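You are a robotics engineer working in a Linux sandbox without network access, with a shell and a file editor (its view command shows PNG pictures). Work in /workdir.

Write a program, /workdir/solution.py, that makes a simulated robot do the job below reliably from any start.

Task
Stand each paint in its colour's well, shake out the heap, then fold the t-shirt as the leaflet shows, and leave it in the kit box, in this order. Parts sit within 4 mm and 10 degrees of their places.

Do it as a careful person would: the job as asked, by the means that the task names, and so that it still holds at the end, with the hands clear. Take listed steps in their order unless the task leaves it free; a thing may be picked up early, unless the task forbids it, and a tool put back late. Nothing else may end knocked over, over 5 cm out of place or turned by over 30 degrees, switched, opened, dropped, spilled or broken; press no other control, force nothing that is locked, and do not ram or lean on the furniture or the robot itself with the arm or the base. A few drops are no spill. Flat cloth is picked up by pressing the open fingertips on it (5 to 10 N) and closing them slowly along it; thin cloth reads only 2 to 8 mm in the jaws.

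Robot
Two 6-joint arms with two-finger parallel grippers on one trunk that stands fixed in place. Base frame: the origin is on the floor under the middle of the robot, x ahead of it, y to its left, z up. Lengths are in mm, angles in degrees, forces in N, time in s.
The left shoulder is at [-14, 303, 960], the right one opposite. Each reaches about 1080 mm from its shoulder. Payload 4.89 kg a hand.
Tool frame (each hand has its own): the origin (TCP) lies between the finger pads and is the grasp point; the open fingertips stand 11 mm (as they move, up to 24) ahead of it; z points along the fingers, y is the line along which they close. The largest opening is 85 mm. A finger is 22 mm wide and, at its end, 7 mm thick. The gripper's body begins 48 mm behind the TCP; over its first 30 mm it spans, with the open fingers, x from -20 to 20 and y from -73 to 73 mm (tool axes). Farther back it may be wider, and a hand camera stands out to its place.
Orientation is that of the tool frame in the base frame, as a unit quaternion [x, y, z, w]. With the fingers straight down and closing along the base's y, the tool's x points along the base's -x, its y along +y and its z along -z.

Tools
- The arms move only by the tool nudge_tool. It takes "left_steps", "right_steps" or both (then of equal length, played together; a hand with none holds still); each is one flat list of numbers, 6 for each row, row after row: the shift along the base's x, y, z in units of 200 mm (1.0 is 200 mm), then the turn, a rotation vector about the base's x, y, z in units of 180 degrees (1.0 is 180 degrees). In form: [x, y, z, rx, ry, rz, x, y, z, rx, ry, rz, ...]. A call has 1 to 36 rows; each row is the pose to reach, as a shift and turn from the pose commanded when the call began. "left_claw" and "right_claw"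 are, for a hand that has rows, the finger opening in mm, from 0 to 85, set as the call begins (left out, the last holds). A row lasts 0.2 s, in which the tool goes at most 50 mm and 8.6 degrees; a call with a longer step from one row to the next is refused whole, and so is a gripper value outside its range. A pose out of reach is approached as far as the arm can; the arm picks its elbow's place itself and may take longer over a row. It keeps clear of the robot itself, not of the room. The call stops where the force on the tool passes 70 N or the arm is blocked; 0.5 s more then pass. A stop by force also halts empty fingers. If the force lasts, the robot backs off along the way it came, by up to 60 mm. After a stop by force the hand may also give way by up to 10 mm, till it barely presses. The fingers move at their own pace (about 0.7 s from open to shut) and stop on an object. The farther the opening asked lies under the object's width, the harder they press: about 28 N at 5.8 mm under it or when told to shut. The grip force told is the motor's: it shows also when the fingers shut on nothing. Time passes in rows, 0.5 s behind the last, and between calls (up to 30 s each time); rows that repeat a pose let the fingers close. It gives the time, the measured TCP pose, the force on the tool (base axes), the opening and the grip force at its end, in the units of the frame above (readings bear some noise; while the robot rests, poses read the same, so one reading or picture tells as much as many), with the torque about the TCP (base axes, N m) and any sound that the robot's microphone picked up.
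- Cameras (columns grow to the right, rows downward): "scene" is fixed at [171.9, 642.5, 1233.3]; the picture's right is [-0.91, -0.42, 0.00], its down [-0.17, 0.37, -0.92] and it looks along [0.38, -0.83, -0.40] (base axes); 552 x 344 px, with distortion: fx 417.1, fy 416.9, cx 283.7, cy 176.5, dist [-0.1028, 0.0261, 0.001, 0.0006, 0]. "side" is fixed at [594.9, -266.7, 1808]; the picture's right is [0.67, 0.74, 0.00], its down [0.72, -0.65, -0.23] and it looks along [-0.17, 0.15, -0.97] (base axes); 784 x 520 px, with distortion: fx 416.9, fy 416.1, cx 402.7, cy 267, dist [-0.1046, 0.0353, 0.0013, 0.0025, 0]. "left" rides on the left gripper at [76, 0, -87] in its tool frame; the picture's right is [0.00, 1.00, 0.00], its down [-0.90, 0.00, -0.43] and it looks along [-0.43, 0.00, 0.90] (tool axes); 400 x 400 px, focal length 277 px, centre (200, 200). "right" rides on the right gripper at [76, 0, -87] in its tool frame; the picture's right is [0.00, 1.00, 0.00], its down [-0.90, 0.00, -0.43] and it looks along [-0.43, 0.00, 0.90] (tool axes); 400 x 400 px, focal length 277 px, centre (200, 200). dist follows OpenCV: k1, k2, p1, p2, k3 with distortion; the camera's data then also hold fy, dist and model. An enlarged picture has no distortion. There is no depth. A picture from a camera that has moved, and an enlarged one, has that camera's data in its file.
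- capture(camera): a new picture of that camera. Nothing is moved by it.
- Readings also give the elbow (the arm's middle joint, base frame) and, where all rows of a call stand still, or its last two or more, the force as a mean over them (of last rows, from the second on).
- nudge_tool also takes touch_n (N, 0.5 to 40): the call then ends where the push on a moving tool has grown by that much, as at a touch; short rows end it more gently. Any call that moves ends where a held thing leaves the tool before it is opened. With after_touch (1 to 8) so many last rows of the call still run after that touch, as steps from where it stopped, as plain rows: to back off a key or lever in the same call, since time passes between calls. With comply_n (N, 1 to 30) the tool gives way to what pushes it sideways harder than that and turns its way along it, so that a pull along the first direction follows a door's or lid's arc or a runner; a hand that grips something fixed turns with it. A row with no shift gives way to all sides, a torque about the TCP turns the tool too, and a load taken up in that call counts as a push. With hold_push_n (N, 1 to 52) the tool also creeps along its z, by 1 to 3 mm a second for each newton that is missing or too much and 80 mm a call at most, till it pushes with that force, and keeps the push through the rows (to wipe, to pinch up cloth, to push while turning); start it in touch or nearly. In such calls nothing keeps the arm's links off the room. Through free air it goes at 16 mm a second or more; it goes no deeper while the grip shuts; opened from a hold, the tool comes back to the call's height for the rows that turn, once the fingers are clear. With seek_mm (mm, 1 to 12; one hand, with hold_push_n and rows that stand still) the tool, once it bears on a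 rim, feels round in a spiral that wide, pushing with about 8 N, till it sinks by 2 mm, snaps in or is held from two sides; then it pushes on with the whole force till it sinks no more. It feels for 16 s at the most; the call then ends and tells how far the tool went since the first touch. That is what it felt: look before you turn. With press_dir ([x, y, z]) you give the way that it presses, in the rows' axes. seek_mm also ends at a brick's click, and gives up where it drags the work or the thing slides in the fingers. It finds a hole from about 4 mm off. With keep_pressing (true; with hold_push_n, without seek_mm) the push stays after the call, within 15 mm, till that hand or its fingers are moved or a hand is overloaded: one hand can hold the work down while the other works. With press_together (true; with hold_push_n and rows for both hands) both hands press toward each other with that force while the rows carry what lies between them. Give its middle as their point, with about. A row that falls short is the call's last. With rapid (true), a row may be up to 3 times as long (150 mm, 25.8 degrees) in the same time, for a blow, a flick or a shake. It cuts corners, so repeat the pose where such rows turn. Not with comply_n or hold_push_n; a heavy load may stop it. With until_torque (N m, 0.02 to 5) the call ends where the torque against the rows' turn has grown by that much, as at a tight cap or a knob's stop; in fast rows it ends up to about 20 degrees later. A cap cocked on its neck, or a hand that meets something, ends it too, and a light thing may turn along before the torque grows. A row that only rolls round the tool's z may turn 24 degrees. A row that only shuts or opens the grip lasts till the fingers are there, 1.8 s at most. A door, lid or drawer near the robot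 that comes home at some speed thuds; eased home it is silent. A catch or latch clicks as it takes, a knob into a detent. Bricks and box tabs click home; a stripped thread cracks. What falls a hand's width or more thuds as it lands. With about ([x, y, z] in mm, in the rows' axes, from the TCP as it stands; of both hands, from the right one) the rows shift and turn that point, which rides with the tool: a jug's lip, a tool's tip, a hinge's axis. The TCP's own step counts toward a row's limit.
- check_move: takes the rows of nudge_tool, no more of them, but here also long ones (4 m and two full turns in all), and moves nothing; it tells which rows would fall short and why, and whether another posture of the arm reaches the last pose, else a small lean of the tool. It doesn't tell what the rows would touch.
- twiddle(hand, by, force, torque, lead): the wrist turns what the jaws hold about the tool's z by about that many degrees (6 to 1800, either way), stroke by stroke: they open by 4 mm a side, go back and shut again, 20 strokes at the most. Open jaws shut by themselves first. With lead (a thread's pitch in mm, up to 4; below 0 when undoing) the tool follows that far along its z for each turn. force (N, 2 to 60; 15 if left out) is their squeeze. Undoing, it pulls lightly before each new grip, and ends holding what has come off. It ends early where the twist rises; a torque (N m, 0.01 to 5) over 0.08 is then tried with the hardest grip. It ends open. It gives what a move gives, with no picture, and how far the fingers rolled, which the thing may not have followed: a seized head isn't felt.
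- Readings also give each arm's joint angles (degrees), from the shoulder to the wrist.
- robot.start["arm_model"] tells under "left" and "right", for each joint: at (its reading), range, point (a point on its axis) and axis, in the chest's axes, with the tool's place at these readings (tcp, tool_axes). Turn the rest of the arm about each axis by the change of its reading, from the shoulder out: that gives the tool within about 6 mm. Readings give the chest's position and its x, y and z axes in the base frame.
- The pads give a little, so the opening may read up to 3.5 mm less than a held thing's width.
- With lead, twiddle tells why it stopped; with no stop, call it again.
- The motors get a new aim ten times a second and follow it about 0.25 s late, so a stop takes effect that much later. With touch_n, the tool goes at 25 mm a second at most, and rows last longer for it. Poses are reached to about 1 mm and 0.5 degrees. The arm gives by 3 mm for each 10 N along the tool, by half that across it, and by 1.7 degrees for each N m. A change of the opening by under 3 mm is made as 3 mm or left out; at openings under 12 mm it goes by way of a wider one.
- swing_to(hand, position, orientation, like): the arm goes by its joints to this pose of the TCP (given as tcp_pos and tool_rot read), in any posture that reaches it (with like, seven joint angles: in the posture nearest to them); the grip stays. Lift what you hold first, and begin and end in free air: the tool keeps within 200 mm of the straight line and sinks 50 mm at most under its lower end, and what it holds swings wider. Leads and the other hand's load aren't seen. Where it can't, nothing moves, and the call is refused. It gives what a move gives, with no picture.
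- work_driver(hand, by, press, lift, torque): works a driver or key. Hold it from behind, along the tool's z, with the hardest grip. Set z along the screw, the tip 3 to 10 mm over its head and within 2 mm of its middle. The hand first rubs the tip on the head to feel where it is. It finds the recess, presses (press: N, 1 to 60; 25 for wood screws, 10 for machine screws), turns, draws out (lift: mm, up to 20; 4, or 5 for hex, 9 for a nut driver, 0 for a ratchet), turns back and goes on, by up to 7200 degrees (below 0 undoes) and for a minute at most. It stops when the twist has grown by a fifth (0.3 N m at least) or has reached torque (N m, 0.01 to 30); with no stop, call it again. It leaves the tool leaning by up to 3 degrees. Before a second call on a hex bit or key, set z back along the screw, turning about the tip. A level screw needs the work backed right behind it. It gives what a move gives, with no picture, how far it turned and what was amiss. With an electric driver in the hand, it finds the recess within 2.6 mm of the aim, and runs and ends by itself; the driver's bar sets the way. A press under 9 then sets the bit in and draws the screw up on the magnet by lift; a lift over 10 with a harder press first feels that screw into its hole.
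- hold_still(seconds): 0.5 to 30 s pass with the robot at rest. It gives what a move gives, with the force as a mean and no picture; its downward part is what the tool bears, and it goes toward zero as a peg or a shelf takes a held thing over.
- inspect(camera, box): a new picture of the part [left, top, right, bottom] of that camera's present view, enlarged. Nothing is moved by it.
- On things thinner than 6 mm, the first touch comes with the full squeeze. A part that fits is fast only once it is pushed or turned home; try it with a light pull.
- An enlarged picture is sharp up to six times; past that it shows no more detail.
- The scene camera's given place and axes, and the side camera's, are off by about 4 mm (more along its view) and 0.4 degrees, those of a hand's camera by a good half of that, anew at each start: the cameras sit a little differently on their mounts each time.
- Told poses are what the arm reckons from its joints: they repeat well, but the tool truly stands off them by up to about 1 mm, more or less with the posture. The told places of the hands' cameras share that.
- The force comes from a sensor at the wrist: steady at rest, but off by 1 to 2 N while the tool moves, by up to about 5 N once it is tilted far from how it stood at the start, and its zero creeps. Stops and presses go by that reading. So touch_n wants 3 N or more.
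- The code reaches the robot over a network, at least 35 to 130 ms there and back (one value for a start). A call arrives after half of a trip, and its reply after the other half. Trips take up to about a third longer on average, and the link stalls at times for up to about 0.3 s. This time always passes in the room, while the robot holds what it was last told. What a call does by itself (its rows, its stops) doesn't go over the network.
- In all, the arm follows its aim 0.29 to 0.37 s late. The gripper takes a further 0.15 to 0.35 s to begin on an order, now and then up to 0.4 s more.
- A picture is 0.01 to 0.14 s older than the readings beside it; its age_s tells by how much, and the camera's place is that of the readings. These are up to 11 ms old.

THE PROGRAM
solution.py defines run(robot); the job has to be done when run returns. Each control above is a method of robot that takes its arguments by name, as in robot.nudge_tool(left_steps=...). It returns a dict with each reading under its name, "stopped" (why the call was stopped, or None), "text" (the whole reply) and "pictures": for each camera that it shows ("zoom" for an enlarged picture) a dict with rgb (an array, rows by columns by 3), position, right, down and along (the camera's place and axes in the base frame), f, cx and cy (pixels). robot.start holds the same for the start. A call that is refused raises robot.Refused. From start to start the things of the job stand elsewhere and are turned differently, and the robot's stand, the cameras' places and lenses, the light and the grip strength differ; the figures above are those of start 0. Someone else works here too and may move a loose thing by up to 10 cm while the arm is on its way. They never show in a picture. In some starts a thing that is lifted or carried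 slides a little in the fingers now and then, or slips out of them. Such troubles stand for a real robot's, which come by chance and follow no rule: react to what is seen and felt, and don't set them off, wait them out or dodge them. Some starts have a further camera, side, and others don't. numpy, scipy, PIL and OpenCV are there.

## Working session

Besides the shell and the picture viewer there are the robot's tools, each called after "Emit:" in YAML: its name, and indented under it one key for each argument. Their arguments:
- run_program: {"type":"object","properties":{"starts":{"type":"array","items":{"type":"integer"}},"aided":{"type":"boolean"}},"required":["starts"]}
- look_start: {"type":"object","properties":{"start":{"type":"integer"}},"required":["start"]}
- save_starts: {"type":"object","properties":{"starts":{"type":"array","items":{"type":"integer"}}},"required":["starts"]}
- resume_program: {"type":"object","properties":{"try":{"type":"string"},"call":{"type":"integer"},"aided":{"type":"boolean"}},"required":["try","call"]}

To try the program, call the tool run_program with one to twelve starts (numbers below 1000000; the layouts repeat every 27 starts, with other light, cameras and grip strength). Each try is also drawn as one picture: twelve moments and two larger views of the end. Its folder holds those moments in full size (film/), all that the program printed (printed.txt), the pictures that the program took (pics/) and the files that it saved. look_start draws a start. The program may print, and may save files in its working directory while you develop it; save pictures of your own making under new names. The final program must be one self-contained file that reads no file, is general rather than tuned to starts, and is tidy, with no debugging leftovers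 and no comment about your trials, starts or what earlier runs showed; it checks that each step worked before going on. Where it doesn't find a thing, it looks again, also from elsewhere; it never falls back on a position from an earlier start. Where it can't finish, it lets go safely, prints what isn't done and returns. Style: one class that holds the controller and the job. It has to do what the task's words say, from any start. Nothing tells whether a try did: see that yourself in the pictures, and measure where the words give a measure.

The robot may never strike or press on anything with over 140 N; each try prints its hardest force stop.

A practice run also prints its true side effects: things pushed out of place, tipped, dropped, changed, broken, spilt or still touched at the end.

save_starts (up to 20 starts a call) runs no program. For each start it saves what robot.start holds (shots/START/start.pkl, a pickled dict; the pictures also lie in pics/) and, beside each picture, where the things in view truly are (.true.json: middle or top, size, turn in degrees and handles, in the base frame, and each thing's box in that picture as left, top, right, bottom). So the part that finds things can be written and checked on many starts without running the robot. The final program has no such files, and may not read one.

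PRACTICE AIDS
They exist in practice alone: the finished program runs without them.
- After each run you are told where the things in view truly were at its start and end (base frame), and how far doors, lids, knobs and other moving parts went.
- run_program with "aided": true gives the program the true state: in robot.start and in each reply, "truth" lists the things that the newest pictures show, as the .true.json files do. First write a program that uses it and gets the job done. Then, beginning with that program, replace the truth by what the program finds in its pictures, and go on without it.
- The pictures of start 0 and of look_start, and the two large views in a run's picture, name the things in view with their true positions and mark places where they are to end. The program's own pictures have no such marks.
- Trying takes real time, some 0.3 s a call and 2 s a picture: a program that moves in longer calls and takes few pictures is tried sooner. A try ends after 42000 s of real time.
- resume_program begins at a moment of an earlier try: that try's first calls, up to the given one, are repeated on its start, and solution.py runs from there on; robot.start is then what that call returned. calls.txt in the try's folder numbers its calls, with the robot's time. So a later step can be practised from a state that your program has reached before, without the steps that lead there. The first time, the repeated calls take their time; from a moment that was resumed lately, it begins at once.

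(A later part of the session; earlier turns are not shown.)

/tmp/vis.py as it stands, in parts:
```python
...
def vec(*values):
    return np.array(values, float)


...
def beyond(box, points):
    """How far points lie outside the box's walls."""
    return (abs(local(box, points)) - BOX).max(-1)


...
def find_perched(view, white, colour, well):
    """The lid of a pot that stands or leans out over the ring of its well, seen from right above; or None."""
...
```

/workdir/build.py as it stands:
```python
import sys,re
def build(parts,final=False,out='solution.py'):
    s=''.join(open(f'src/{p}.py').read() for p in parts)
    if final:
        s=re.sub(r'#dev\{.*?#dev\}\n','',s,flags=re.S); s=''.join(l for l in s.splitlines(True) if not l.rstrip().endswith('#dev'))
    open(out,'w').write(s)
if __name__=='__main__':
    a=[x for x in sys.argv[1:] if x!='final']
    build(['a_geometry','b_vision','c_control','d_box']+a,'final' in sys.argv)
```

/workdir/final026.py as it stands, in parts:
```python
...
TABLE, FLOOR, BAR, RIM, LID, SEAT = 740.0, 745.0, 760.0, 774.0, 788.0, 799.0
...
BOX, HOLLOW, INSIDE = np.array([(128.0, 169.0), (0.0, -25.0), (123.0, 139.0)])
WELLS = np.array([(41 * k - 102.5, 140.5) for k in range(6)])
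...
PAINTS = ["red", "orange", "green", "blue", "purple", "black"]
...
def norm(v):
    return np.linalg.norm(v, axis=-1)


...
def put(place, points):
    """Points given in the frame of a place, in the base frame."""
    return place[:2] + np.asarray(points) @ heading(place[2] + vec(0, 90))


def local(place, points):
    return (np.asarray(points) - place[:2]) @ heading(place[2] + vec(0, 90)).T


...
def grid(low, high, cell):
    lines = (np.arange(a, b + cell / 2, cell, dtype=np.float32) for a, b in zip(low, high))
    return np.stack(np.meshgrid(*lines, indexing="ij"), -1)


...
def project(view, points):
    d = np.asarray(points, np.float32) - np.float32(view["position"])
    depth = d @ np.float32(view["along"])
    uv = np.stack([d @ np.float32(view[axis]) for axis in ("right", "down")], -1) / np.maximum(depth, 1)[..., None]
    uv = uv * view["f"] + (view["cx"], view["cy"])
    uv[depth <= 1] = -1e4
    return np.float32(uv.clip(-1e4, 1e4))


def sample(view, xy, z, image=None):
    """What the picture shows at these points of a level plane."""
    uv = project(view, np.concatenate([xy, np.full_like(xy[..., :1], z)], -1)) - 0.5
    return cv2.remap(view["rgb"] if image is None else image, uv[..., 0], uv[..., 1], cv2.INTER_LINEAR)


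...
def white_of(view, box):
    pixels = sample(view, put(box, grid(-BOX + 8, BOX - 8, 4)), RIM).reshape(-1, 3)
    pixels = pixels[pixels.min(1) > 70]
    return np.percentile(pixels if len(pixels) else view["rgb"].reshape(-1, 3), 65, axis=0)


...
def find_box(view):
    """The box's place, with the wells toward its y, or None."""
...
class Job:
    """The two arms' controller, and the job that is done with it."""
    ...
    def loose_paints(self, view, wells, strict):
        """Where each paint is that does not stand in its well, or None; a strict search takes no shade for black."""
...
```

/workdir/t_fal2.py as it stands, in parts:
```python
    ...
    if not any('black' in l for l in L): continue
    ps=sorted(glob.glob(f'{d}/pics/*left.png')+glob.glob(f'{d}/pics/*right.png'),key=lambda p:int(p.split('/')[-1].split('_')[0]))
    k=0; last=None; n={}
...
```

Emit:
run_program:
  starts: [271,299,328,357,385,413,443,471,499,530,559,591]

```text
start 271: the program ran to its end; ended at 466 s after 222 calls; force stops 0; side effects: none; picture: runs/026_start271/film.png
truly, at the start (base frame, mm): kit box middle [463.0, 46.0, 757.0], turned 165.0 degrees; red fabric paint middle [402.0, 75.0, 766.0], turned 165.0 degrees; orange fabric paint middle [549.0, 110.0, 766.0], turned 165.0 degrees; green fabric paint middle [466.0, 56.0, 766.0], turned 165.0 degrees; blue fabric paint middle [420.0, 149.0, 766.0], turned 165.0 degrees; purple fabric paint middle [526.0, 35.0, 766.0], turned 165.0 degrees; black fabric paint middle [485.0, 133.0, 766.0], turned 165.0 degrees; kit box inside top [470.0, 70.0, 745.0], turned 165.0 degrees; yellow t-shirt middle [858.0, -222.0, 772.0], its own corners (two of the hem, then the upper outer ends) [[781.0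, -201.0, 741.0], [853.0, -217.0, 741.0], [873.0, -331.0, 741.0], [830.0, -132.0, 741.0]], the middle of its top edge [930.0, -270.0, 745.0], 21% lying open; stamping kit leaflet middle [816.0, 207.0, 873.0], turned -80.0 degrees
truly, at the end (base frame, mm): kit box middle [463.0, 44.0, 757.0], turned 168.0 degrees; red fabric paint middle [536.0, -115.0, 766.0], turned 168.0 degrees; orange fabric paint middle [495.0, -106.0, 766.0], turned 164.0 degrees; green fabric paint middle [454.0, -97.0, 766.0], turned 170.0 degrees; blue fabric paint middle [414.0, -90.0, 766.0], turned 172.0 degrees; purple fabric paint middle [374.0, -82.0, 766.0], turned 172.0 degrees; black fabric paint middle [334.0, -74.0, 766.0], turned 173.0 degrees; kit box inside top [468.0, 69.0, 745.0], turned 168.0 degrees; yellow t-shirt middle [472.0, 85.0, 762.0], its own corners (two of the hem, then the upper outer ends) [[492.0, 9.0, 749.0], [404.0, 21.0, 755.0], [497.0, 52.0, 754.0], [496.0, 35.0, 759.0]], the middle of its top edge [439.0, -24.0, 747.0], 25% lying open

start 299: the program ran to its end; ended at 1867 s after 799 calls; force stops 0; side effects: none; picture: runs/026_start299/film.png
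truly, at the start (base frame, mm): kit box middle [521.0, 36.0, 757.0], turned 68.0 degrees; red fabric paint middle [556.0, 93.0, 766.0], turned 68.0 degrees; orange fabric paint middle [575.0, -56.0, 766.0], turned 68.0 degrees; green fabric paint middle [530.0, 32.0, 766.0], turned 68.0 degrees; blue fabric paint middle [628.0, 67.0, 766.0], turned 68.0 degrees; purple fabric paint middle [503.0, -26.0, 766.0], turned 68.0 degrees; black fabric paint middle [605.0, 5.0, 766.0], turned 68.0 degrees; kit box inside top [544.0, 27.0, 745.0], turned 68.0 degrees; yellow t-shirt middle [873.0, 46.0, 772.0], its own corners (two of the hem, then the upper outer ends) [[799.0, 18.0, 741.0], [866.0, 47.0, 741.0], [949.0, -34.0, 741.0], [798.0, 103.0, 741.0]], the middle of its top edge [960.0, 49.0, 745.0], 20% lying open; stamping kit leaflet middle [855.0, 342.0, 873.0], turned -91.0 degrees
truly, at the end (base frame, mm): kit box middle [520.0, 558.0, 757.0], turned -90.0 degrees; red fabric paint middle [661.0, 661.0, 766.0], turned -93.0 degrees; orange fabric paint middle [661.0, 620.0, 766.0], turned -96.0 degrees; green fabric paint middle [661.0, 579.0, 766.0], turned -94.0 degrees; blue fabric paint middle [661.0, 538.0, 766.0], turned -95.0 degrees; purple fabric paint middle [660.0, 497.0, 766.0], turned -102.0 degrees; black fabric paint middle [661.0, 456.0, 766.0], turned -104.0 degrees; kit box inside top [495.0, 558.0, 745.0], turned -90.0 degrees; yellow t-shirt middle [387.0, 137.0, 747.0], its own corners (two of the hem, then the upper outer ends) [[572.0, 301.0, 742.0], [590.0, -23.0, 744.0], [312.0, -108.0, 751.0], [296.0, 345.0, 743.0]], the middle of its top edge [390.0, 139.0, 746.0], 67% lying open; stamping kit leaflet middle [855.0, 342.0,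 873.0], turned -91.0 degrees
Folding the t-shirt anew: the folded t-shirt's side is amiss.
Folding the t-shirt anew: the folded t-shirt's side is amiss.
Folding the t-shirt anew: the folded t-shirt's width is amiss.
Not done: folding the t-shirt into the box (the t-shirt does not spread out).
Not done: putting the box back with its paints (the t-shirt may lie in its way).

start 328: the program ran to its end; ended at 440 s after 225 calls; force stops 0; side effects: none; picture: runs/026_start328/film.png
truly, at the start (base frame, mm): kit box middle [452.0, 8.0, 757.0], turned -67.0 degrees; red fabric paint middle [466.0, -58.0, 766.0], turned -67.0 degrees; orange fabric paint middle [349.0, 36.0, 766.0], turned -67.0 degrees; green fabric paint middle [443.0, 4.0, 766.0], turned -67.0 degrees; blue fabric paint middle [397.0, -89.0, 766.0], turned -67.0 degrees; purple fabric paint middle [421.0, 64.0, 766.0], turned -67.0 degrees; black fabric paint middle [370.0, -29.0, 766.0], turned -67.0 degrees; kit box inside top [429.0, -2.0, 745.0], turned -67.0 degrees; yellow t-shirt middle [827.0, -31.0, 772.0], its own corners (two of the hem, then the upper outer ends) [[749.0, -47.0, 741.0], [819.0, -28.0, 741.0], [890.0, -121.0, 741.0], [761.0, 37.0, 741.0]], the middle of its top edge [913.0, -41.0, 745.0], 21% lying open; stamping kit leaflet middle [793.0, 372.0, 873.0], turned -90.0 degrees
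truly, at the end (base frame, mm): kit box middle [448.0, 9.0, 757.0], turned -68.0 degrees; red fabric paint middle [541.0, 158.0, 766.0], turned -72.0 degrees; orange fabric paint middle [556.0, 119.0, 766.0], turned -68.0 degrees; green fabric paint middle [571.0, 80.0, 766.0], turned -67.0 degrees; blue fabric paint middle [586.0, 43.0, 766.0], turned -68.0 degrees; purple fabric paint middle [603.0, 6.0, 766.0], turned -68.0 degrees; black fabric paint middle [619.0, -33.0, 766.0], turned -65.0 degrees; kit box inside top [425.0, -1.0, 745.0], turned -68.0 degrees; yellow t-shirt middle [408.0, -15.0, 760.0], its own corners (two of the hem, then the upper outer ends) [[458.0, 56.0, 750.0], [522.0, -29.0, 751.0], [400.0, 39.0, 757.0], [445.0, 21.0, 758.0]], the middle of its top edge [525.0, 22.0, 747.0], 26% lying open; stamping kit leaflet middle [793.0, 372.0, 873.0], turned -90.0 degrees

start 357: the program ran to its end; ended at 536 s after 261 calls; force stops 0; side effects: none; picture: runs/026_start357/film.png
truly, at the start (base frame, mm): kit box middle [454.0, -55.0, 757.0], turned -175.0 degrees; red fabric paint middle [387.0, -49.0, 766.0], turned -175.0 degrees; orange fabric paint middle [513.0, 34.0, 766.0], turned -175.0 degrees; green fabric paint middle [453.0, -45.0, 766.0], turned -175.0 degrees; blue fabric paint middle [379.0, 27.0, 766.0], turned -175.0 degrees; purple fabric paint middle [517.0, -44.0, 766.0], turned -175.0 degrees; black fabric paint middle [444.0, 35.0, 766.0], turned -175.0 degrees; kit box inside top [452.0, -30.0, 745.0], turned -175.0 degrees; yellow t-shirt middle [879.0, -109.0, 772.0], its own corners (two of the hem, then the upper outer ends) [[805.0, -137.0, 741.0], [871.0, -107.0, 741.0],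 [956.0, -188.0, 741.0], [803.0, -53.0, 741.0]], the middle of its top edge [966.0, -105.0, 745.0], 20% lying open; stamping kit leaflet middle [836.0, 192.0, 873.0], turned -104.0 degrees
truly, at the end (base frame, mm): kit box middle [461.0, -54.0, 757.0], turned -175.0 degrees; red fabric paint middle [575.0, -185.0, 766.0], turned -178.0 degrees; orange fabric paint middle [535.0, -189.0, 766.0], turned -178.0 degrees; green fabric paint middle [494.0, -192.0, 766.0], turned -171.0 degrees; blue fabric paint middle [453.0, -197.0, 766.0], turned -174.0 degrees; purple fabric paint middle [412.0, -201.0, 766.0], turned -173.0 degrees; black fabric paint middle [371.0, -204.0, 766.0], turned -172.0 degrees; kit box inside top [458.0, -29.0, 745.0], turned -175.0 degrees; yellow t-shirt middle [453.0, -20.0, 761.0], its own corners (two of the hem, then the upper outer ends) [[512.0, -98.0, 748.0], [409.0, -115.0, 748.0], [467.0, -32.0, 758.0], [464.0, -11.0, 751.0]], the middle of its top edge [463.0, -139.0, 747.0], 27% lying open
Trying again: the purple paint slipped out of the fingers.
Trying again: the green paint slipped out of the fingers.

start 385: the program ran to its end; ended at 399 s after 211 calls; force stops 0; side effects: none; picture: runs/026_start385/film.png
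truly, at the start (base frame, mm): kit box middle [353.0, 42.0, 757.0], turned -13.0 degrees; red fabric paint middle [415.0, 15.0, 766.0], turned -13.0 degrees; orange fabric paint middle [270.0, -24.0, 766.0], turned -13.0 degrees; green fabric paint middle [351.0, 32.0, 766.0], turned -13.0 degrees; blue fabric paint middle [399.0, -59.0, 766.0], turned -13.0 degrees; purple fabric paint middle [290.0, 51.0, 766.0], turned -13.0 degrees; black fabric paint middle [334.0, -46.0, 766.0], turned -13.0 degrees; kit box inside top [347.0, 18.0, 745.0], turned -13.0 degrees; yellow t-shirt middle [855.0, -136.0, 772.0], its own corners (two of the hem, then the upper outer ends) [[777.0, -147.0, 741.0], [848.0, -133.0, 741.0], [912.0, -231.0, 741.0], [795.0, -64.0, 741.0]], the middle of its top edge [941.0, -153.0, 745.0], 21% lying open; stamping kit leaflet middle [754.0, 343.0, 873.0], turned -105.0 degrees
truly, at the end (base frame, mm): kit box middle [353.0, 41.0, 757.0], turned -13.0 degrees; red fabric paint middle [284.0, 202.0, 766.0], turned -17.0 degrees; orange fabric paint middle [324.0, 193.0, 766.0], turned -17.0 degrees; green fabric paint middle [364.0, 184.0, 766.0], turned -16.0 degrees; blue fabric paint middle [404.0, 174.0, 766.0], turned -16.0 degrees; purple fabric paint middle [444.0, 166.0, 766.0], turned -13.0 degrees; black fabric paint middle [484.0, 156.0, 766.0], turned -13.0 degrees; kit box inside top [348.0, 17.0, 745.0], turned -13.0 degrees; yellow t-shirt middle [351.0, 1.0, 763.0], its own corners (two of the hem, then the upper outer ends) [[313.0, 72.0, 748.0], [398.0, 68.0, 748.0], [368.0, 44.0, 757.0], [319.0, 48.0, 753.0]], the middle of its top edge [377.0, 124.0, 747.0], 25% lying open; stamping kit leaflet middle [754.0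, 343.0, 873.0], turned -105.0 degrees

start 413: the program ran to its end; ended at 777 s after 388 calls; force stops 0; side effects: none; picture: runs/026_start413/film.png
truly, at the start (base frame, mm): kit box middle [429.0, 59.0, 757.0], turned -90.0 degrees; red fabric paint middle [418.0, -7.0, 766.0], turned -90.0 degrees; orange fabric paint middle [345.0, 124.0, 766.0], turned -90.0 degrees; green fabric paint middle [419.0, 59.0, 766.0], turned -90.0 degrees; blue fabric paint middle [342.0, -10.0, 766.0], turned -90.0 degrees; purple fabric paint middle [423.0, 123.0, 766.0], turned -90.0 degrees; black fabric paint middle [339.0, 56.0, 766.0], turned -90.0 degrees; kit box inside top [404.0, 59.0, 745.0], turned -90.0 degrees; yellow t-shirt middle [862.0, 17.0, 772.0], its own corners (two of the hem, then the upper outer ends) [[787.0, -9.0, 741.0], [855.0, 18.0, 741.0], [936.0, -65.0, 741.0], [789.0, 76.0, 741.0]], the middle of its top edge [949.0, 17.0, 745.0], 21% lying open; stamping kit leaflet middle [826.0, 462.0, 873.0], turned -94.0 degrees
truly, at the end (base frame, mm): kit box middle [431.0, 60.0, 757.0], turned -90.0 degrees; red fabric paint middle [572.0, 163.0, 766.0], turned -95.0 degrees; orange fabric paint middle [572.0, 122.0, 766.0], turned -89.0 degrees; green fabric paint middle [572.0, 80.0, 766.0], turned -87.0 degrees; blue fabric paint middle [572.0, 40.0, 766.0], turned -94.0 degrees; purple fabric paint middle [572.0, -2.0, 766.0], turned -89.0 degrees; black fabric paint middle [573.0, -42.0, 766.0], turned -91.0 degrees; kit box inside top [406.0, 60.0, 745.0], turned -90.0 degrees; yellow t-shirt middle [383.0, 62.0, 761.0], its own corners (two of the hem, then the upper outer ends) [[450.0, 115.0, 746.0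], [467.0, 49.0, 749.0], [434.0, 35.0, 774.0], [413.0, 105.0, 762.0]], the middle of its top edge [502.0, 60.0, 747.0], 25% lying open; stamping kit leaflet middle [826.0, 462.0, 873.0], turned -94.0 degrees
Folding the t-shirt anew: the folded t-shirt's width is amiss.

start 443: the program ran to its end; ended at 1428 s after 638 calls; force stops 0; side effects: none; picture: runs/026_start443/film.png
truly, at the start (base frame, mm): kit box middle [414.0, 91.0, 757.0], turned 87.0 degrees; red fabric paint middle [430.0, 156.0, 766.0], turned 87.0 degrees; orange fabric paint middle [495.0, 20.0, 766.0], turned 87.0 degrees; green fabric paint middle [424.0, 90.0, 766.0], turned 87.0 degrees; blue fabric paint middle [506.0, 154.0, 766.0], turned 87.0 degrees; purple fabric paint middle [417.0, 26.0, 766.0], turned 87.0 degrees; black fabric paint middle [504.0, 88.0, 766.0], turned 87.0 degrees; kit box inside top [439.0, 89.0, 745.0], turned 87.0 degrees; yellow t-shirt middle [849.0, -15.0, 772.0], its own corners (two of the hem, then the upper outer ends) [[770.0, -18.0, 741.0], [842.0, -11.0, 741.0], [897.0, -114.0, 741.0], [795.0, 63.0, 741.0]], the middle of its top edge [933.0, -39.0, 745.0], 20% lying open; stamping kit leaflet middle [784.0, 289.0, 873.0], turned -76.0 degrees
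truly, at the end (base frame, mm): kit box middle [416.0, 87.0, 757.0], turned 86.0 degrees; red fabric paint middle [267.0, -4.0, 766.0], turned 84.0 degrees; orange fabric paint middle [270.0, 37.0, 766.0], turned 85.0 degrees; green fabric paint middle [273.0, 78.0, 766.0], turned 83.0 degrees; blue fabric paint middle [277.0, 119.0, 766.0], turned 85.0 degrees; purple fabric paint middle [280.0, 160.0, 766.0], turned 88.0 degrees; black fabric paint middle [283.0, 201.0, 766.0], turned 83.0 degrees; kit box inside top [441.0, 85.0, 745.0], turned 86.0 degrees; yellow t-shirt middle [456.0, 88.0, 761.0], its own corners (two of the hem, then the upper outer ends) [[375.0, 20.0, 747.0], [384.0, 133.0, 750.0], [414.0, 90.0, 750.0], [415.0, 82.0, 758.0]], the middle of its top edge [333.0, 96.0, 747.0], 27% lying open; stamping kit leaflet middle [784.0, 289.0, 873.0], turned -76.0 degrees
Folding the t-shirt anew: the folded t-shirt's width is amiss.
Trying again: the t-shirt slipped or caught.
Folding the t-shirt anew: the folded t-shirt's side is amiss.

start 471: the program ran to its end; ended at 628 s after 437 calls; force stops 0; side effects: none; picture: runs/026_start471/film.png
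truly, at the start (base frame, mm): kit box middle [359.0, -24.0, 757.0], turned 90.0 degrees; red fabric paint middle [372.0, 41.0, 766.0], turned 90.0 degrees; orange fabric paint middle [443.0, -91.0, 766.0], turned 90.0 degrees; green fabric paint middle [369.0, -25.0, 766.0], turned 90.0 degrees; blue fabric paint middle [448.0, 43.0, 766.0], turned 90.0 degrees; purple fabric paint middle [365.0, -88.0, 766.0], turned 90.0 degrees; black fabric paint middle [449.0, -23.0, 766.0], turned 90.0 degrees; kit box inside top [384.0, -25.0, 745.0], turned 90.0 degrees; yellow t-shirt middle [821.0, -130.0, 772.0], its own corners (two of the hem, then the upper outer ends) [[742.0, -127.0, 741.0], [815.0, -126.0, 741.0], [860.0, -233.0, 741.0], [774.0, -48.0, 741.0]], the middle of its top edge [902.0, -161.0, 745.0], 20% lying open; stamping kit leaflet middle [786.0, 276.0, 873.0], turned -94.0 degrees
truly, at the end (base frame, mm): kit box middle [359.0, -24.0, 757.0], turned 90.0 degrees; red fabric paint middle [217.0, -125.0, 766.0], turned 89.0 degrees; orange fabric paint middle [218.0, -85.0, 766.0], turned 89.0 degrees; green fabric paint middle [218.0, -43.0, 766.0], turned 89.0 degrees; blue fabric paint middle [218.0, -2.0, 766.0], turned 90.0 degrees; purple fabric paint middle [219.0, 38.0, 766.0], turned 85.0 degrees; black fabric paint middle [220.0, 80.0, 766.0], turned 89.0 degrees; kit box inside top [384.0, -25.0, 745.0], turned 90.0 degrees; yellow t-shirt middle [821.0, -130.0, 772.0], its own corners (two of the hem, then the upper outer ends) [[742.0, -127.0, 741.0], [815.0, -126.0, 741.0], [860.0, -233.0, 741.0], [774.0, -48.0, 741.0]], the middle of its top edge [902.0, -161.0, 745.0], 20% lying open; stamping kit leaflet middle [786.0, 276.0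, 873.0], turned -94.0 degrees
: the black paint or its well is not where it was.
Trying again: the black paint or its well is not where it was.
Trying again: the black paint or its well is not where it was.
Trying again: the black paint or its well is not where it was.
Trying again: the black paint or its well is not where it was.
Trying again: the black paint is not between the fingers.
Trying again: the black paint or its well is not where it was.
Trying again: the black paint or its well is not where it was.
Trying again: the black paint or its well is not where it was.
Trying again: the black paint or its well is not where it was.
Trying again: the black paint or its well is not where it was.
Trying again: the black paint or its well is not where it was.
Trying again: the black paint or its well is not where it was.
Trying again: the black paint or its well is not where it was.
Trying again: the black paint or its well is not where it was.
Trying again: the black paint or its well is not where it was.
Trying again: an arm did not get where it was sent.
Trying again: the black paint or its well is not where it was.
Trying again: the black paint or its well is not where it was.
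Trying again: the black paint or its well is not where it was.
Trying again: the black paint or its well is not where it was.
Trying again: an arm did not get where it was sent.
Trying again: the black paint or its well is not where it was.
Trying again: the black paint or its well is not where it was.
Trying again: the black paint or its well is not where it was.
Trying again: the black paint or its well is not where it was.
Trying again: the black paint or its well is not where it was.
Trying again: the black paint or its well is not where it was.
Trying again: the black paint or its well is not where it was.
Trying again: the black paint or its well is not where it was.
Trying again: the black paint or its well is not where it was.
Trying again: the black paint or its well is not where it was.
Trying again: the black paint or its well is not where it was.
Trying again: an arm did not get where it was sent.
Trying again: the black paint or its well is not where it was.
Trying again: the black paint or its well is not where it was.
Trying again: the black paint or its well is not where it was.
Trying again: the black paint or its well is not where it was.
Trying again: the black paint or its well is not where it was.
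Not done: standing the paints, and so the t-shirt too (not all paints stand in their wells).

start 499: the program ran to its end; ended at 425 s after 230 calls; force stops 0; side effects: none; picture: runs/026_start499/film.png
truly, at the start (base frame, mm): kit box middle [469.0, 41.0, 757.0], turned -84.0 degrees; red fabric paint middle [464.0, -26.0, 766.0], turned -84.0 degrees; orange fabric paint middle [379.0, 98.0, 766.0], turned -84.0 degrees; green fabric paint middle [459.0, 40.0, 766.0], turned -84.0 degrees; blue fabric paint middle [388.0, -36.0, 766.0], turned -84.0 degrees; purple fabric paint middle [457.0, 104.0, 766.0], turned -84.0 degrees; black fabric paint middle [380.0, 30.0, 766.0], turned -84.0 degrees; kit box inside top [444.0, 38.0, 745.0], turned -84.0 degrees; yellow t-shirt middle [832.0, -72.0, 772.0], its own corners (two of the hem, then the upper outer ends) [[753.0, -80.0, 741.0], [825.0, -68.0, 741.0], [886.0, -168.0, 741.0], [773.0, 2.0, 741.0]], the middle of its top edge [916.0, -90.0, 745.0], 21% lying open; stamping kit leaflet middle [806.0, 245.0, 873.0], turned -88.0 degrees
truly, at the end (base frame, mm): kit box middle [469.0, 43.0, 757.0], turned -85.0 degrees; red fabric paint middle [600.0, 158.0, 766.0], turned -82.0 degrees; orange fabric paint middle [603.0, 117.0, 766.0], turned -82.0 degrees; green fabric paint middle [607.0, 76.0, 766.0], turned -85.0 degrees; blue fabric paint middle [611.0, 35.0, 766.0], turned -85.0 degrees; purple fabric paint middle [615.0, -6.0, 766.0], turned -85.0 degrees; black fabric paint middle [620.0, -47.0, 766.0], turned -90.0 degrees; kit box inside top [444.0, 40.0, 745.0], turned -85.0 degrees; yellow t-shirt middle [427.0, 39.0, 761.0], its own corners (two of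 the hem, then the upper outer ends) [[488.0, 100.0, 748.0], [516.0, 13.0, 748.0], [442.0, 57.0, 756.0], [486.0, 51.0, 761.0]], the middle of its top edge [547.0, 51.0, 747.0], 26% lying open; stamping kit leaflet middle [806.0, 245.0, 873.0], turned -88.0 degrees

start 530: the program ran to its end; ended at 1084 s after 498 calls; force stops 0; side effects: none; picture: runs/026_start530/film.png
truly, at the start (base frame, mm): kit box middle [543.0, 24.0, 757.0], turned 147.0 degrees; red fabric paint middle [494.0, 70.0, 766.0], turned 147.0 degrees; orange fabric paint middle [644.0, 59.0, 766.0], turned 147.0 degrees; green fabric paint middle [548.0, 32.0, 766.0], turned 147.0 degrees; blue fabric paint middle [533.0, 135.0, 766.0], turned 147.0 degrees; purple fabric paint middle [600.0, -6.0, 766.0], turned 147.0 degrees; black fabric paint middle [590.0, 101.0, 766.0], turned 147.0 degrees; kit box inside top [557.0, 45.0, 745.0], turned 147.0 degrees; yellow t-shirt middle [917.0, -102.0, 772.0], its own corners (two of the hem, then the upper outer ends) [[839.0, -114.0, 741.0], [910.0, -99.0, 741.0], [975.0, -196.0, 741.0], [856.0, -31.0, 741.0]], the middle of its top edge [1003.0, -118.0, 745.0], 21% lying open; stamping kit leaflet middle [855.0, 250.0, 873.0], turned -90.0 degrees
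truly, at the end (base frame, mm): kit box middle [540.0, 29.0, 757.0], turned 150.0 degrees; red fabric paint middle [557.0, -145.0, 766.0], turned 149.0 degrees; orange fabric paint middle [522.0, -124.0, 766.0], turned 151.0 degrees; green fabric paint middle [486.0, -103.0, 766.0], turned 154.0 degrees; blue fabric paint middle [450.0, -83.0, 766.0], turned 149.0 degrees; purple fabric paint middle [414.0, -62.0, 766.0], turned 148.0 degrees; black fabric paint middle [379.0, -41.0, 766.0], turned 137.0 degrees; kit box inside top [552.0, 50.0, 745.0], turned 150.0 degrees; yellow t-shirt middle [555.0, 60.0, 762.0], its own corners (two of the hem, then the upper outer ends) [[549.0, -14.0, 747.0], [501.0, 22.0, 746.0], [490.0, 73.0, 763.0], [564.0, 18.0, 761.0]], the middle of its top edge [489.0, -46.0, 750.0], 27% lying open
Folding the t-shirt anew: the folded t-shirt's side is amiss.
Trying again: the t-shirt slipped or caught.

start 559: the program ran to its end; ended at 415 s after 226 calls; force stops 0; side effects: none; picture: runs/026_start559/film.png
truly, at the start (base frame, mm): kit box middle [468.0, 44.0, 757.0], turned -99.0 degrees; red fabric paint middle [446.0, -19.0, 766.0], turned -99.0 degrees; orange fabric paint middle [396.0, 123.0, 766.0], turned -99.0 degrees; green fabric paint middle [458.0, 46.0, 766.0], turned -99.0 degrees; blue fabric paint middle [370.0, -9.0, 766.0], turned -99.0 degrees; purple fabric paint middle [473.0, 108.0, 766.0], turned -99.0 degrees; black fabric paint middle [379.0, 57.0, 766.0], turned -99.0 degrees; kit box inside top [444.0, 48.0, 745.0], turned -99.0 degrees; yellow t-shirt middle [877.0, -187.0, 772.0], its own corners (two of the hem, then the upper outer ends) [[800.0, -168.0,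 741.0], [871.0, -181.0, 741.0], [895.0, -295.0, 741.0], [846.0, -97.0, 741.0]], the middle of its top edge [950.0, -233.0, 745.0], 20% lying open; stamping kit leaflet middle [840.0, 229.0, 873.0], turned -70.0 degrees
truly, at the end (base frame, mm): kit box middle [468.0, 46.0, 757.0], turned -99.0 degrees; red fabric paint middle [623.0, 124.0, 766.0], turned -99.0 degrees; orange fabric paint middle [616.0, 84.0, 766.0], turned -101.0 degrees; green fabric paint middle [610.0, 43.0, 766.0], turned -98.0 degrees; blue fabric paint middle [603.0, 2.0, 766.0], turned -99.0 degrees; purple fabric paint middle [597.0, -38.0, 766.0], turned -100.0 degrees; black fabric paint middle [590.0, -79.0, 766.0], turned -99.0 degrees; kit box inside top [443.0, 51.0, 745.0], turned -99.0 degrees; yellow t-shirt middle [421.0, 53.0, 764.0], its own corners (two of the hem, then the upper outer ends) [[504.0, 96.0, 747.0], [492.0, -9.0, 748.0], [436.0, 22.0, 767.0], [467.0, 66.0, 760.0]], the middle of its top edge [536.0, 21.0, 747.0], 25% lying open

start 591: the program ran to its end; ended at 1431 s after 616 calls; force stops 0; side effects: none; picture: runs/026_start591/film.png
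truly, at the start (base frame, mm): kit box middle [437.0, 66.0, 757.0], turned -58.0 degrees; red fabric paint middle [462.0, 4.0, 766.0], turned -58.0 degrees; orange fabric paint middle [331.0, 77.0, 766.0], turned -58.0 degrees; green fabric paint middle [428.0, 61.0, 766.0], turned -58.0 degrees; blue fabric paint middle [399.0, -39.0, 766.0], turned -58.0 degrees; purple fabric paint middle [398.0, 117.0, 766.0], turned -58.0 degrees; black fabric paint middle [362.0, 16.0, 766.0], turned -58.0 degrees; kit box inside top [416.0, 52.0, 745.0], turned -58.0 degrees; yellow t-shirt middle [839.0, -25.0, 772.0], its own corners (two of the hem, then the upper outer ends) [[760.0, -33.0, 741.0], [832.0, -21.0, 741.0], [893.0, -121.0, 741.0], [780.0, 50.0, 741.0]], the middle of its top edge [923.0, -43.0, 745.0], 21% lying open; stamping kit leaflet middle [795.0, 323.0, 873.0], turned -100.0 degrees
truly, at the end (base frame, mm): kit box middle [433.0, 71.0, 757.0], turned -58.0 degrees; red fabric paint middle [500.0, 233.0, 766.0], turned -63.0 degrees; orange fabric paint middle [521.0, 198.0, 766.0], turned -59.0 degrees; green fabric paint middle [543.0, 163.0, 766.0], turned -57.0 degrees; blue fabric paint middle [564.0, 128.0, 766.0], turned -59.0 degrees; purple fabric paint middle [586.0, 93.0, 766.0], turned -56.0 degrees; black fabric paint middle [608.0, 58.0, 766.0], turned -55.0 degrees; kit box inside top [412.0, 58.0, 745.0], turned -58.0 degrees; yellow t-shirt middle [406.0, 41.0, 761.0], its own corners (two of the hem, then the upper outer ends) [[453.0, 110.0, 747.0], [492.0, 62.0, 750.0], [440.0, 54.0, 757.0], [449.0, 75.0, 749.0]], the middle of its top edge [520.0, 84.0, 747.0], 26% lying open; stamping kit leaflet middle [800.0, 324.0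, 873.0], turned -99.0 degrees
Folding the t-shirt anew: the folded t-shirt's side is amiss.
Trying again: the t-shirt slipped or caught.
Trying again: the t-shirt slipped or caught.
Trying again: the t-shirt slipped or caught.
Folding the t-shirt anew: the t-shirt does not spread out.
```

```bash
cd /workdir && python endv.py 026 2>&1 | tail -14; for d in runs/026_*; do echo "$d $(ls $d/pics | wc -l) $(stat -c %y $d/film.png | cut -c12-19)"; done
```

```text
026_start271 190 220 fill 0.87 print 7160 jut 3 past -27
runs/026_start299 no box
026_start328 184 226 fill 0.87 print 7424 jut 8 past -19
026_start357 184 222 fill 0.91 print 7980 jut 2 past -23
026_start385 173 226 fill 0.90 print 7696 jut 5 past -17
026_start413 177 222 fill 0.88 print 7232 jut 4 past -21
026_start443 187 233 fill 0.88 print 6852 jut 6 past -21
runs/026_start471 no box
026_start499 181 223 fill 0.89 print 7220 jut 5 past -25
026_start530 173 225 fill 0.92 print 7208 jut 6 past -17
026_start559 180 218 fill 0.88 print 7588 jut 6 past -25
026_start591 176 225 fill 0.91 print 7080 jut 3 past -21
runs/026_start271 104 00:00:00
runs/026_start299 220 00:00:00
runs/026_start328 106 00:00:00
runs/026_start357 126 00:00:00
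runs/026_start385 102 00:00:00
runs/026_start413 140 00:00:00
runs/026_start443 194 00:00:00
runs/026_start471 364 00:00:00
runs/026_start499 106 00:00:00
runs/026_start530 160 00:00:00
runs/026_start559 104 00:00:00
runs/026_start591 186 00:00:00
```

View /workdir/view/m.png

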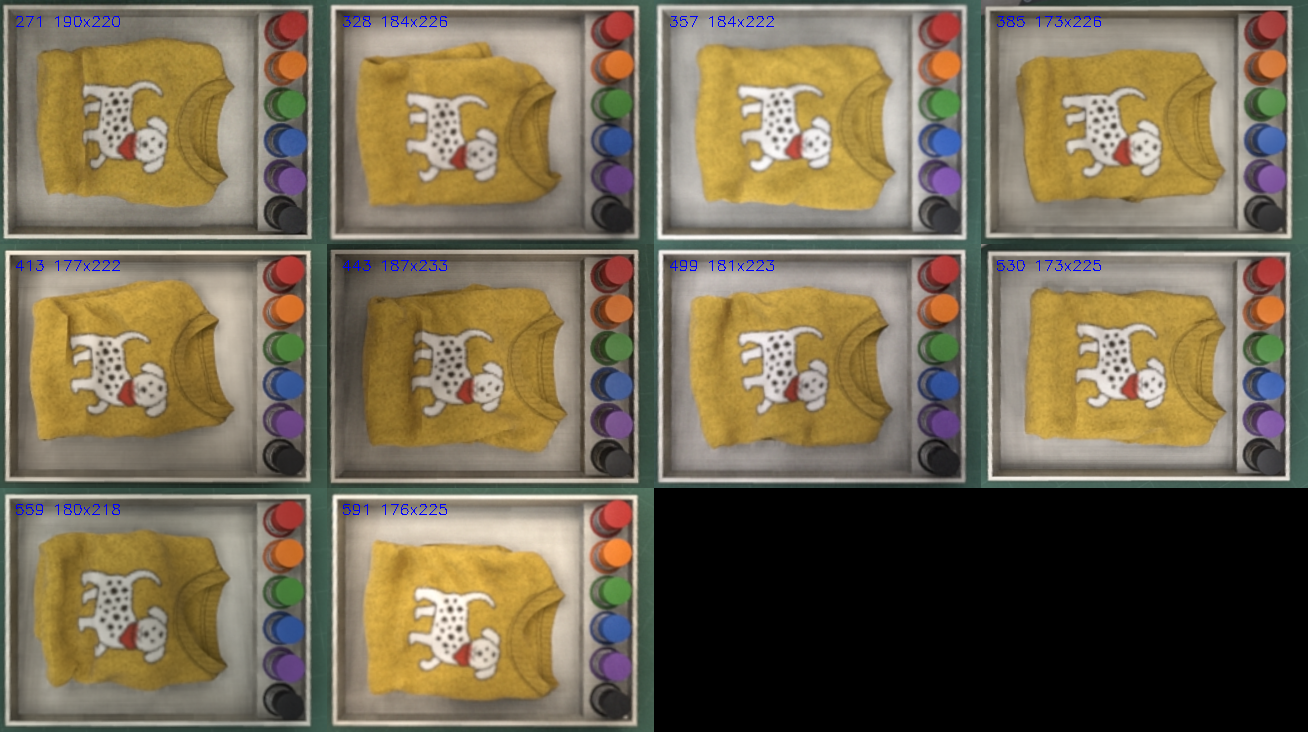

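```bash
cd /workdir
head -5 runs/026_start471/printed.txt; wc -l runs/026_start471/printed.txt; cat > t471.py <<'EOF'
import glob,json,numpy as np,cv2,sys
from PIL import Image
sys.path.insert(0,'/workdir'); import final026 as S
from final026 import *
def load(p):
    v=json.load(open(p[:-4]+'.json')); v['rgb']=np.array(Image.open(p).convert('RGB')); return v
d='runs/026_start471'
ps=sorted(glob.glob(f'{d}/pics/*left.png')+glob.glob(f'{d}/pics/*right.png'),key=lambda p:int(p.split('/')[-1].split('_')[0]))
j=Job.__new__(Job); n=0; t=[]
for p in ps:
    v=load(p)
    if abs(v['position'][2]-1150)<4:
        n+=1
        if n>14: break
        j.box=find_box(v); j.white=white_of(v,j.box); wells=dict(zip(PAINTS,WELLS))
        r=j.loose_paints(v,wells,0)
        xy = put(j.box, grid(-BOX - 110, BOX + 110, 1)); im=sample(v,xy,LID); lid=norm(xy-put(j.box,WELLS[5]))<10.5
        print(p[-14:],j.box.round(),j.white.round(),{k:None if x is None else local(j.box,x).round().tolist() for k,x in r.items()},np.percentile((im[lid]/j.white).max(1),(4,50,96)).round(2))
        if n in (7,8,12): t.append(cv2.resize(v['rgb'],None,fx=1.2,fy=1.2)); a=sample(v,put(j.box,WELLS[5]+grid((-40,-40),(40,40),1/6)),LID)[:480,:480].copy(); cv2.circle(a,(240,240),63,(255,255,0),1); t.append(a)
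Image.fromarray(np.vstack([np.hstack(t[::2]),np.hstack(t[1::2])])).save('view/m.png')
EOF
python t471.py
```

```text
Trying again: the black paint or its well is not where it was.
Trying again: the black paint or its well is not where it was.
Trying again: the black paint or its well is not where it was.
Trying again: the black paint or its well is not where it was.
Trying again: the black paint or its well is not where it was.
40 runs/026_start471/printed.txtTraceback (most recent call last):
  File "/workdir/t471.py", line 15, in <module>
    j.box=find_box(v); j.white=white_of(v,j.box); wells=dict(zip(PAINTS,WELLS))
                               ~~~~~~~~^^^^^^^^^
  File "/workdir/final026.py", line 416, in white_of
    pixels = sample(view, put(box, grid(-BOX + 8, BOX - 8, 4)), RIM).reshape(-1, 3)
                          ~~~^^^^^^^^^^^^^^^^^^^^^^^^^^^^^^^^^
  File "/workdir/final026.py", line 72, in put
    return place[:2] + np.asarray(points) @ heading(place[2] + vec(0, 90))
           ~~~~~^^^^
TypeError: 'NoneType' object is not subscriptable
```

View /workdir/view/m.png

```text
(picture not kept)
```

```bash
cd /workdir && for b in 009 010 011 012 013 014 015 016 019; do n=$(ls -d runs/${b}_* 2>/dev/null | wc -l); echo -n "batch $b n=$n: "; for d in $(ls -d runs/${b}_* 2>/dev/null | head -4); do grep -o '^\[[0-9.]*s real [0-9]*\]' $d/log.txt 2>/dev/null | sed -n '1p;$p' | tr -d '[]s' | awk '{a[NR]=$1;b[NR]=$3} END{if(a[2]>a[1])printf "%.0fs/%.0f(%.1fx) ",a[2]-a[1],b[2]-b[1],(b[2]-b[1])/(a[2]-a[1])}'; done; echo; done; head -3 runs/026_start299/calls.txt | cut -c1-200; cat t_seq.py | head -30
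```

```text
batch 009 n=12: 117s/250(2.1x) 411s/4149(10.1x) 370s/4318(11.7x) 455s/5156(11.3x) 
batch 010 n=1: 
batch 011 n=1: 
batch 012 n=1: 
batch 013 n=12: 600s/7917(13.2x) 524s/7778(14.8x) 131s/288(2.2x) 577s/8374(14.5x) 
batch 014 n=12: 365s/6145(16.8x) 443s/6327(14.3x) 372s/6058(16.3x) 395s/5945(15.1x) 
batch 015 n=12: 445s/6028(13.5x) 436s/5717(13.1x) 449s/5959(13.3x) 426s/5447(12.8x) 
batch 016 n=12: 435s/6207(14.3x) 441s/6167(14.0x) 444s/6572(14.8x) 246s/745(3.0x) 
batch 019 n=1: 
1 2.4 s nudge_tool
2 2.4 s capture
3 2.5 s capture
# every in-box measurement of a batch: t_seq.py BATCH
import sys,json,glob,re,numpy as np,cv2
from PIL import Image
sys.path.insert(0,'/tmp'); import vis as S
def load(p):
    v=json.load(open(p[:-4]+'.json')); v['rgb']=np.array(Image.open(p).convert('RGB')); return v
for d in sorted(glob.glob(f'runs/{sys.argv[1]}_start*'))[int(sys.argv[2])::2]:
    ps=sorted(glob.glob(d+'/pics/*left.png')+glob.glob(d+'/pics/*right.png'),key=lambda p:int(p.split('/')[-1].split('_')[0]))
    out=[]
    for p in ps:
        n=int(p.split('/')[-1].split('_')[0])
        if n<130: continue
        j=json.load(open(p[:-4]+'.json'))
        if abs(j['position'][2]-1150)>4: continue
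        v=load(p); box=S.find_box(v)
        if box is None: continue
        pts,pr=S.find_packet(v,box)
        if len(pts)>3000:
            w,l=sorted(cv2.minAreaRect(pts)[1]); out.append(f'{n}{p[-8]} {w:.0f}x{l:.0f} j{S.jut(pts):.0f}')
    print(d[14:],' | '.join(out))
```

```bash
cd /workdir && sed -i 's/        n+=1$/        if find_box(v) is None: print(p[-14:],"no box",np.round(v["position"])); continue\n        n+=1/' t471.py && python t471.py
```

```text
/000_right.png no box [ 514. -283. 1148.]
s/007_left.png [355. -25.  90.] [153. 149. 145.] {'red': [61.0, -17.0], 'orange': [-70.0, -88.0], 'green': [-2.0, -14.0], 'blue': [63.0, -92.0], 'purple': [-66.0, -10.0], 'black': [-1.0, -94.0]} [0.24 0.45 0.86]
s/029_left.png [358. -25.  89.] [150. 146. 142.] {'red': [62.0, -14.0], 'orange': [-69.0, -85.0], 'green': [-1.0, -11.0], 'blue': [64.0, -88.0], 'black': [-0.0, -91.0]} [0.18 0.26 0.79]
s/048_left.png [358. -25.  89.] [162. 158. 154.] {'red': [62.0, -14.0], 'orange': [-69.0, -85.0], 'blue': [63.0, -86.0], 'black': [-1.0, -91.0]} [0.18 0.27 0.75]
s/067_left.png [358. -25.  89.] [151. 148. 143.] {'orange': [-69.0, -85.0], 'blue': [64.0, -87.0], 'black': [-1.0, -90.0]} [0.17 0.25 0.75]
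s/086_left.png [355. -23.  90.] [164. 161. 156.] {'blue': [62.0, -91.0], 'black': [-3.0, -94.0]} [0.22 0.41 0.76]
s/104_left.png [358. -25.  90.] [161. 158. 152.] {'black': [-1.0, -90.0]} [0.16 0.25 0.73]
s/122_left.png [358. -25.  90.] [159. 156. 150.] {} [0.36 0.39 0.43]
s/130_left.png [358. -25.  89.] [173. 169. 163.] {} [0.36 0.4  0.43]
s/140_left.png [359. -25.  89.] [168. 165. 159.] {} [0.36 0.39 0.43]
s/150_left.png [358. -25.  89.] [174. 171. 165.] {} [0.36 0.4  0.44]
/160_right.png [366. -27.  90.] [172. 171. 170.] {} [0.41 0.45 0.49]
/169_right.png [366. -27.  90.] [166. 165. 165.] {} [0.38 0.41 0.44]
s/180_left.png [358. -25.  89.] [162. 159. 153.] {} [0.37 0.41 0.44]
s/190_left.png [358. -25.  89.] [162. 158. 153.] {} [0.38 0.41 0.45]
```

View /workdir/view/m.png

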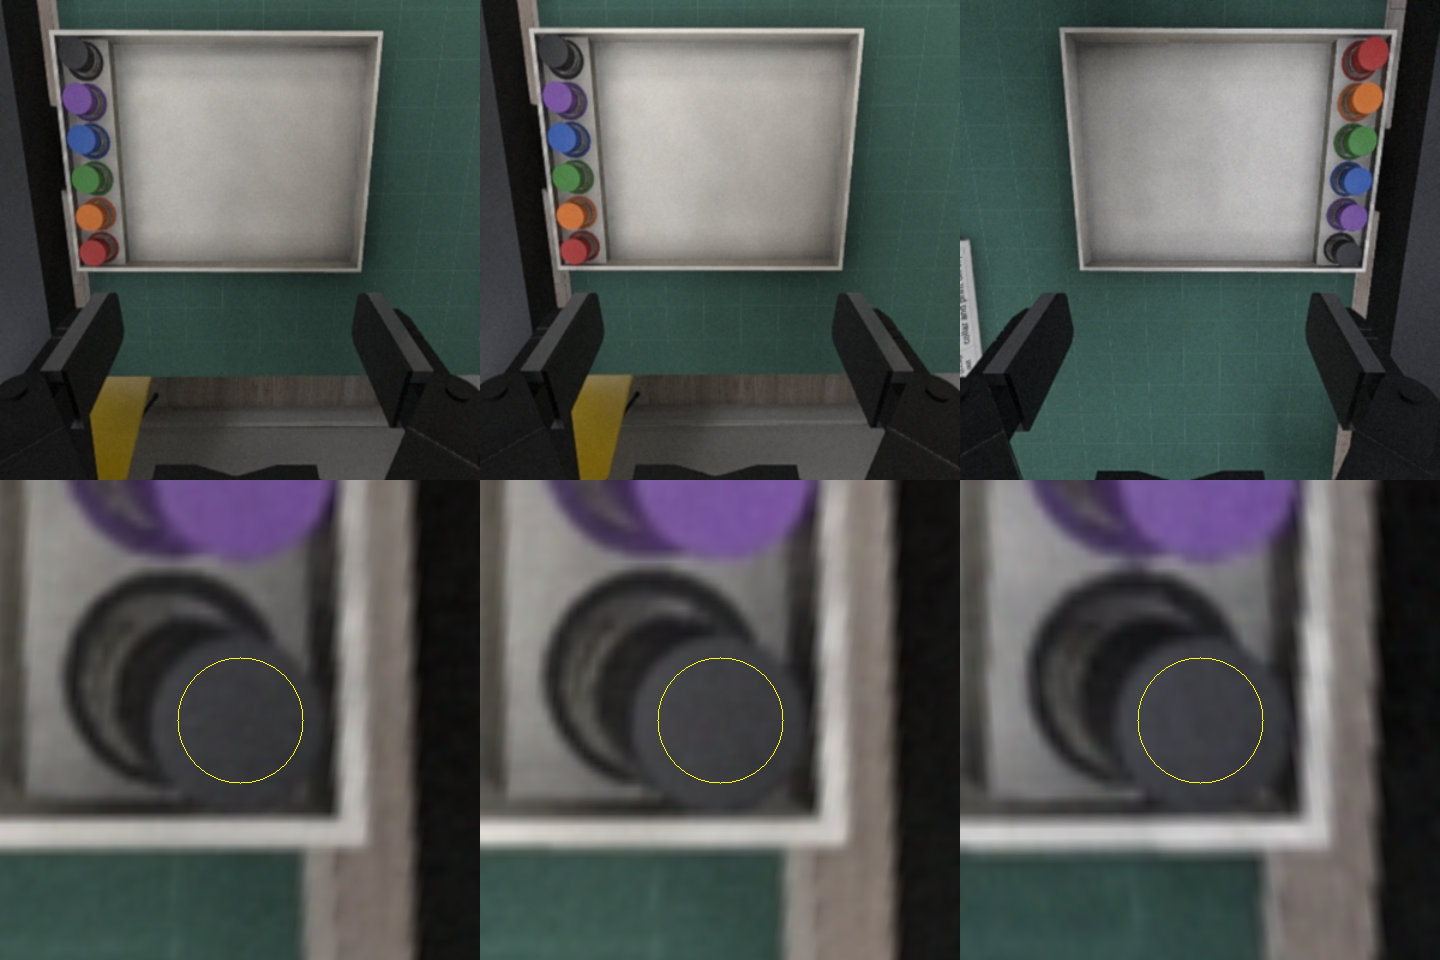

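```bash
cd /workdir && python - <<'EOF'
import glob,json,numpy as np,cv2,sys
from PIL import Image
from final026 import *
def load(p):
    v=json.load(open(p[:-4]+'.json')); v['rgb']=np.array(Image.open(p).convert('RGB')); return v
box=vec(358,-25,89.5)
for n in range(122,145):
    for p in glob.glob(f'runs/026_start471/pics/{n:03d}_left.png'):
        v=load(p)
        if abs(v['position'][2]-950)<3:
            lid=find_perched(v,vec(160,157,151),'black',put(box,WELLS[5])); print(n,None if lid is None else (local(box,lid).round(),beyond(box,lid).round()))
EOF
python -c "import build; build.build(['a_geometry','b_vision'],False,'/tmp/vis.py')"; (python t_seq.py 026 0 > /tmp/a.txt 2>&1 & python t_seq.py 026 1 > /tmp/b.txt 2>&1; wait); cat /tmp/a.txt /tmp/b.txt | cut -c1-420; ls runs/010_* runs/019_* | head -20; for d in runs/01[0129]_*; do head -c 150 $d/log.txt; echo; tail -1 $d/log.txt | cut -c1-100; done 2>&1 | head -20
```

```text
125 (array([ 96., 185.]), np.float64(16.0))
127 (array([ 89., 182.]), np.float64(13.0))
133 (array([ 96., 185.]), np.float64(16.0))
137 (array([ 89., 182.]), np.float64(13.0))
143 (array([ 97., 184.]), np.float64(15.0))
271 244l 190x218 j3 | 246l 190x218 j3 | 255l 190x220 j3 | 257l 190x220 j3 | 259l 190x220 j3 | 262l 190x220 j3
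328 232l 180x215 j5 | 239l 183x225 j8 | 241l 183x224 j9 | 250l 183x226 j8 | 258l 185x226 j7 | 260l 185x226 j8 | 262l 185x226 j8 | 265l 184x226 j8
385 231l 173x222 j5 | 233l 173x222 j5 | 242l 173x226 j5 | 244l 173x226 j5 | 246l 173x226 j5 | 249i 173x226 j5
443 249l 198x237 j15 | 252l 198x236 j15 | 260l 198x237 j15 | 262l 198x237 j15 | 475l 183x211 j8 | 481l 182x223 j10 | 483l 182x223 j8 | 491l 182x227 j10 | 494l 183x226 j8 | 665l 188x214 j8 | 671l 186x224 j6 | 673l 186x224 j6 | 683l 186x230 j7 | 685l 188x226 j7 | 687l 188x226 j7 | 695l 186x231 j7 | 698i 187x233 j6
499 246l 182x212 j5 | 252l 179x223 j4 | 254l 179x223 j4 | 263l 181x223 j5 | 265l 179x225 j4 | 267l 179x225 j4 | 270l 181x223 j5
559 248l 180x216 j7 | 250l 180x216 j7 | 259l 180x218 j7 | 261l 180x217 j7 | 263l 180x217 j7 | 266l 180x218 j6
299 298l 174x202 j5 | 304l 174x224 j9 | 306l 174x224 j10 | 316l 176x228 j10 | 318l 176x224 j10 | 320l 176x228 j9 | 330l 176x224 j9 | 332l 176x224 j8 | 508l 186x202 j8 | 515l 184x211 j10 | 521l 183x220 j12 | 523l 182x220 j11 | 531l 183x219 j11 | 533l 184x219 j10 | 676l 163x216 j3 | 678l 163x216 j3 | 687l 163x216 j3 | 689l 163x216 j3
357 279l 186x210 j3 | 286l 182x218 j5 | 288l 182x220 j5 | 296l 184x223 j3 | 298l 184x222 j2 | 300l 184x222 j2 | 304l 184x222 j2
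413 232l 169x219 j4 | 234l 169x219 j4 | 243l 167x221 j2 | 245l 169x221 j4 | 422l 177x221 j5 | 424l 177x221 j5 | 432l 177x222 j4 | 435l 178x222 j5 | 437l 177x222 j4 | 440l 177x222 j4
471 
530 235l 186x217 j10 | 238l 186x217 j10 | 246l 187x218 j10 | 248l 187x218 j10 | 522l 174x212 j4 | 528l 174x222 j4 | 530l 174x222 j4 | 539l 173x225 j4 | 547l 173x225 j4 | 549l 173x226 j6 | 551l 174x225 j6 | 554l 173x225 j6
591 275l 183x210 j5 | 281l 184x224 j12 | 283l 184x223 j12 | 292l 184x223 j12 | 294l 184x223 j12 | 652l 179x210 j5 | 659l 176x224 j3 | 661l 176x224 j3 | 669l 176x224 j3 | 671l 176x225 j3 | 673l 176x225 j3 | 676l 176x225 j3
runs/010_start77:
calls.txt
film
film.png
pics
printed.txt
solution.py

runs/019_start1005:
calls.txt
film
film.png
log.txt
pics
printed.txt
solution.py
head: cannot open 'runs/010_start77/log.txt' for reading: No such file or directory

tail: cannot open 'runs/010_start77/log.txt' for reading: No such file or directory
head: cannot open 'runs/011_start60/log.txt' for reading: No such file or directory

tail: cannot open 'runs/011_start60/log.txt' for reading: No such file or directory
  stopped: stopped in row 1 (left hand): the force on the tool passed its limit at 70 N (the readings are from after the 
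  stopped: stopped in row 1 
  stopped: stopped in row 1 (right hand): the held thing left the tool; the commanded pose is now th
[41.3s real 2] stuck L[362, -78, 833, -148, 44, 27] o85.3 F[0.8, -2.3, 2.8] R[580, -480, 1120, -7, 0, 0] o85.3 F[-0.7, 0.1, 0.1]
  SHORT right [330. 3
  SHORT right [-20.  60. -10.   0.   0.   0.]
```

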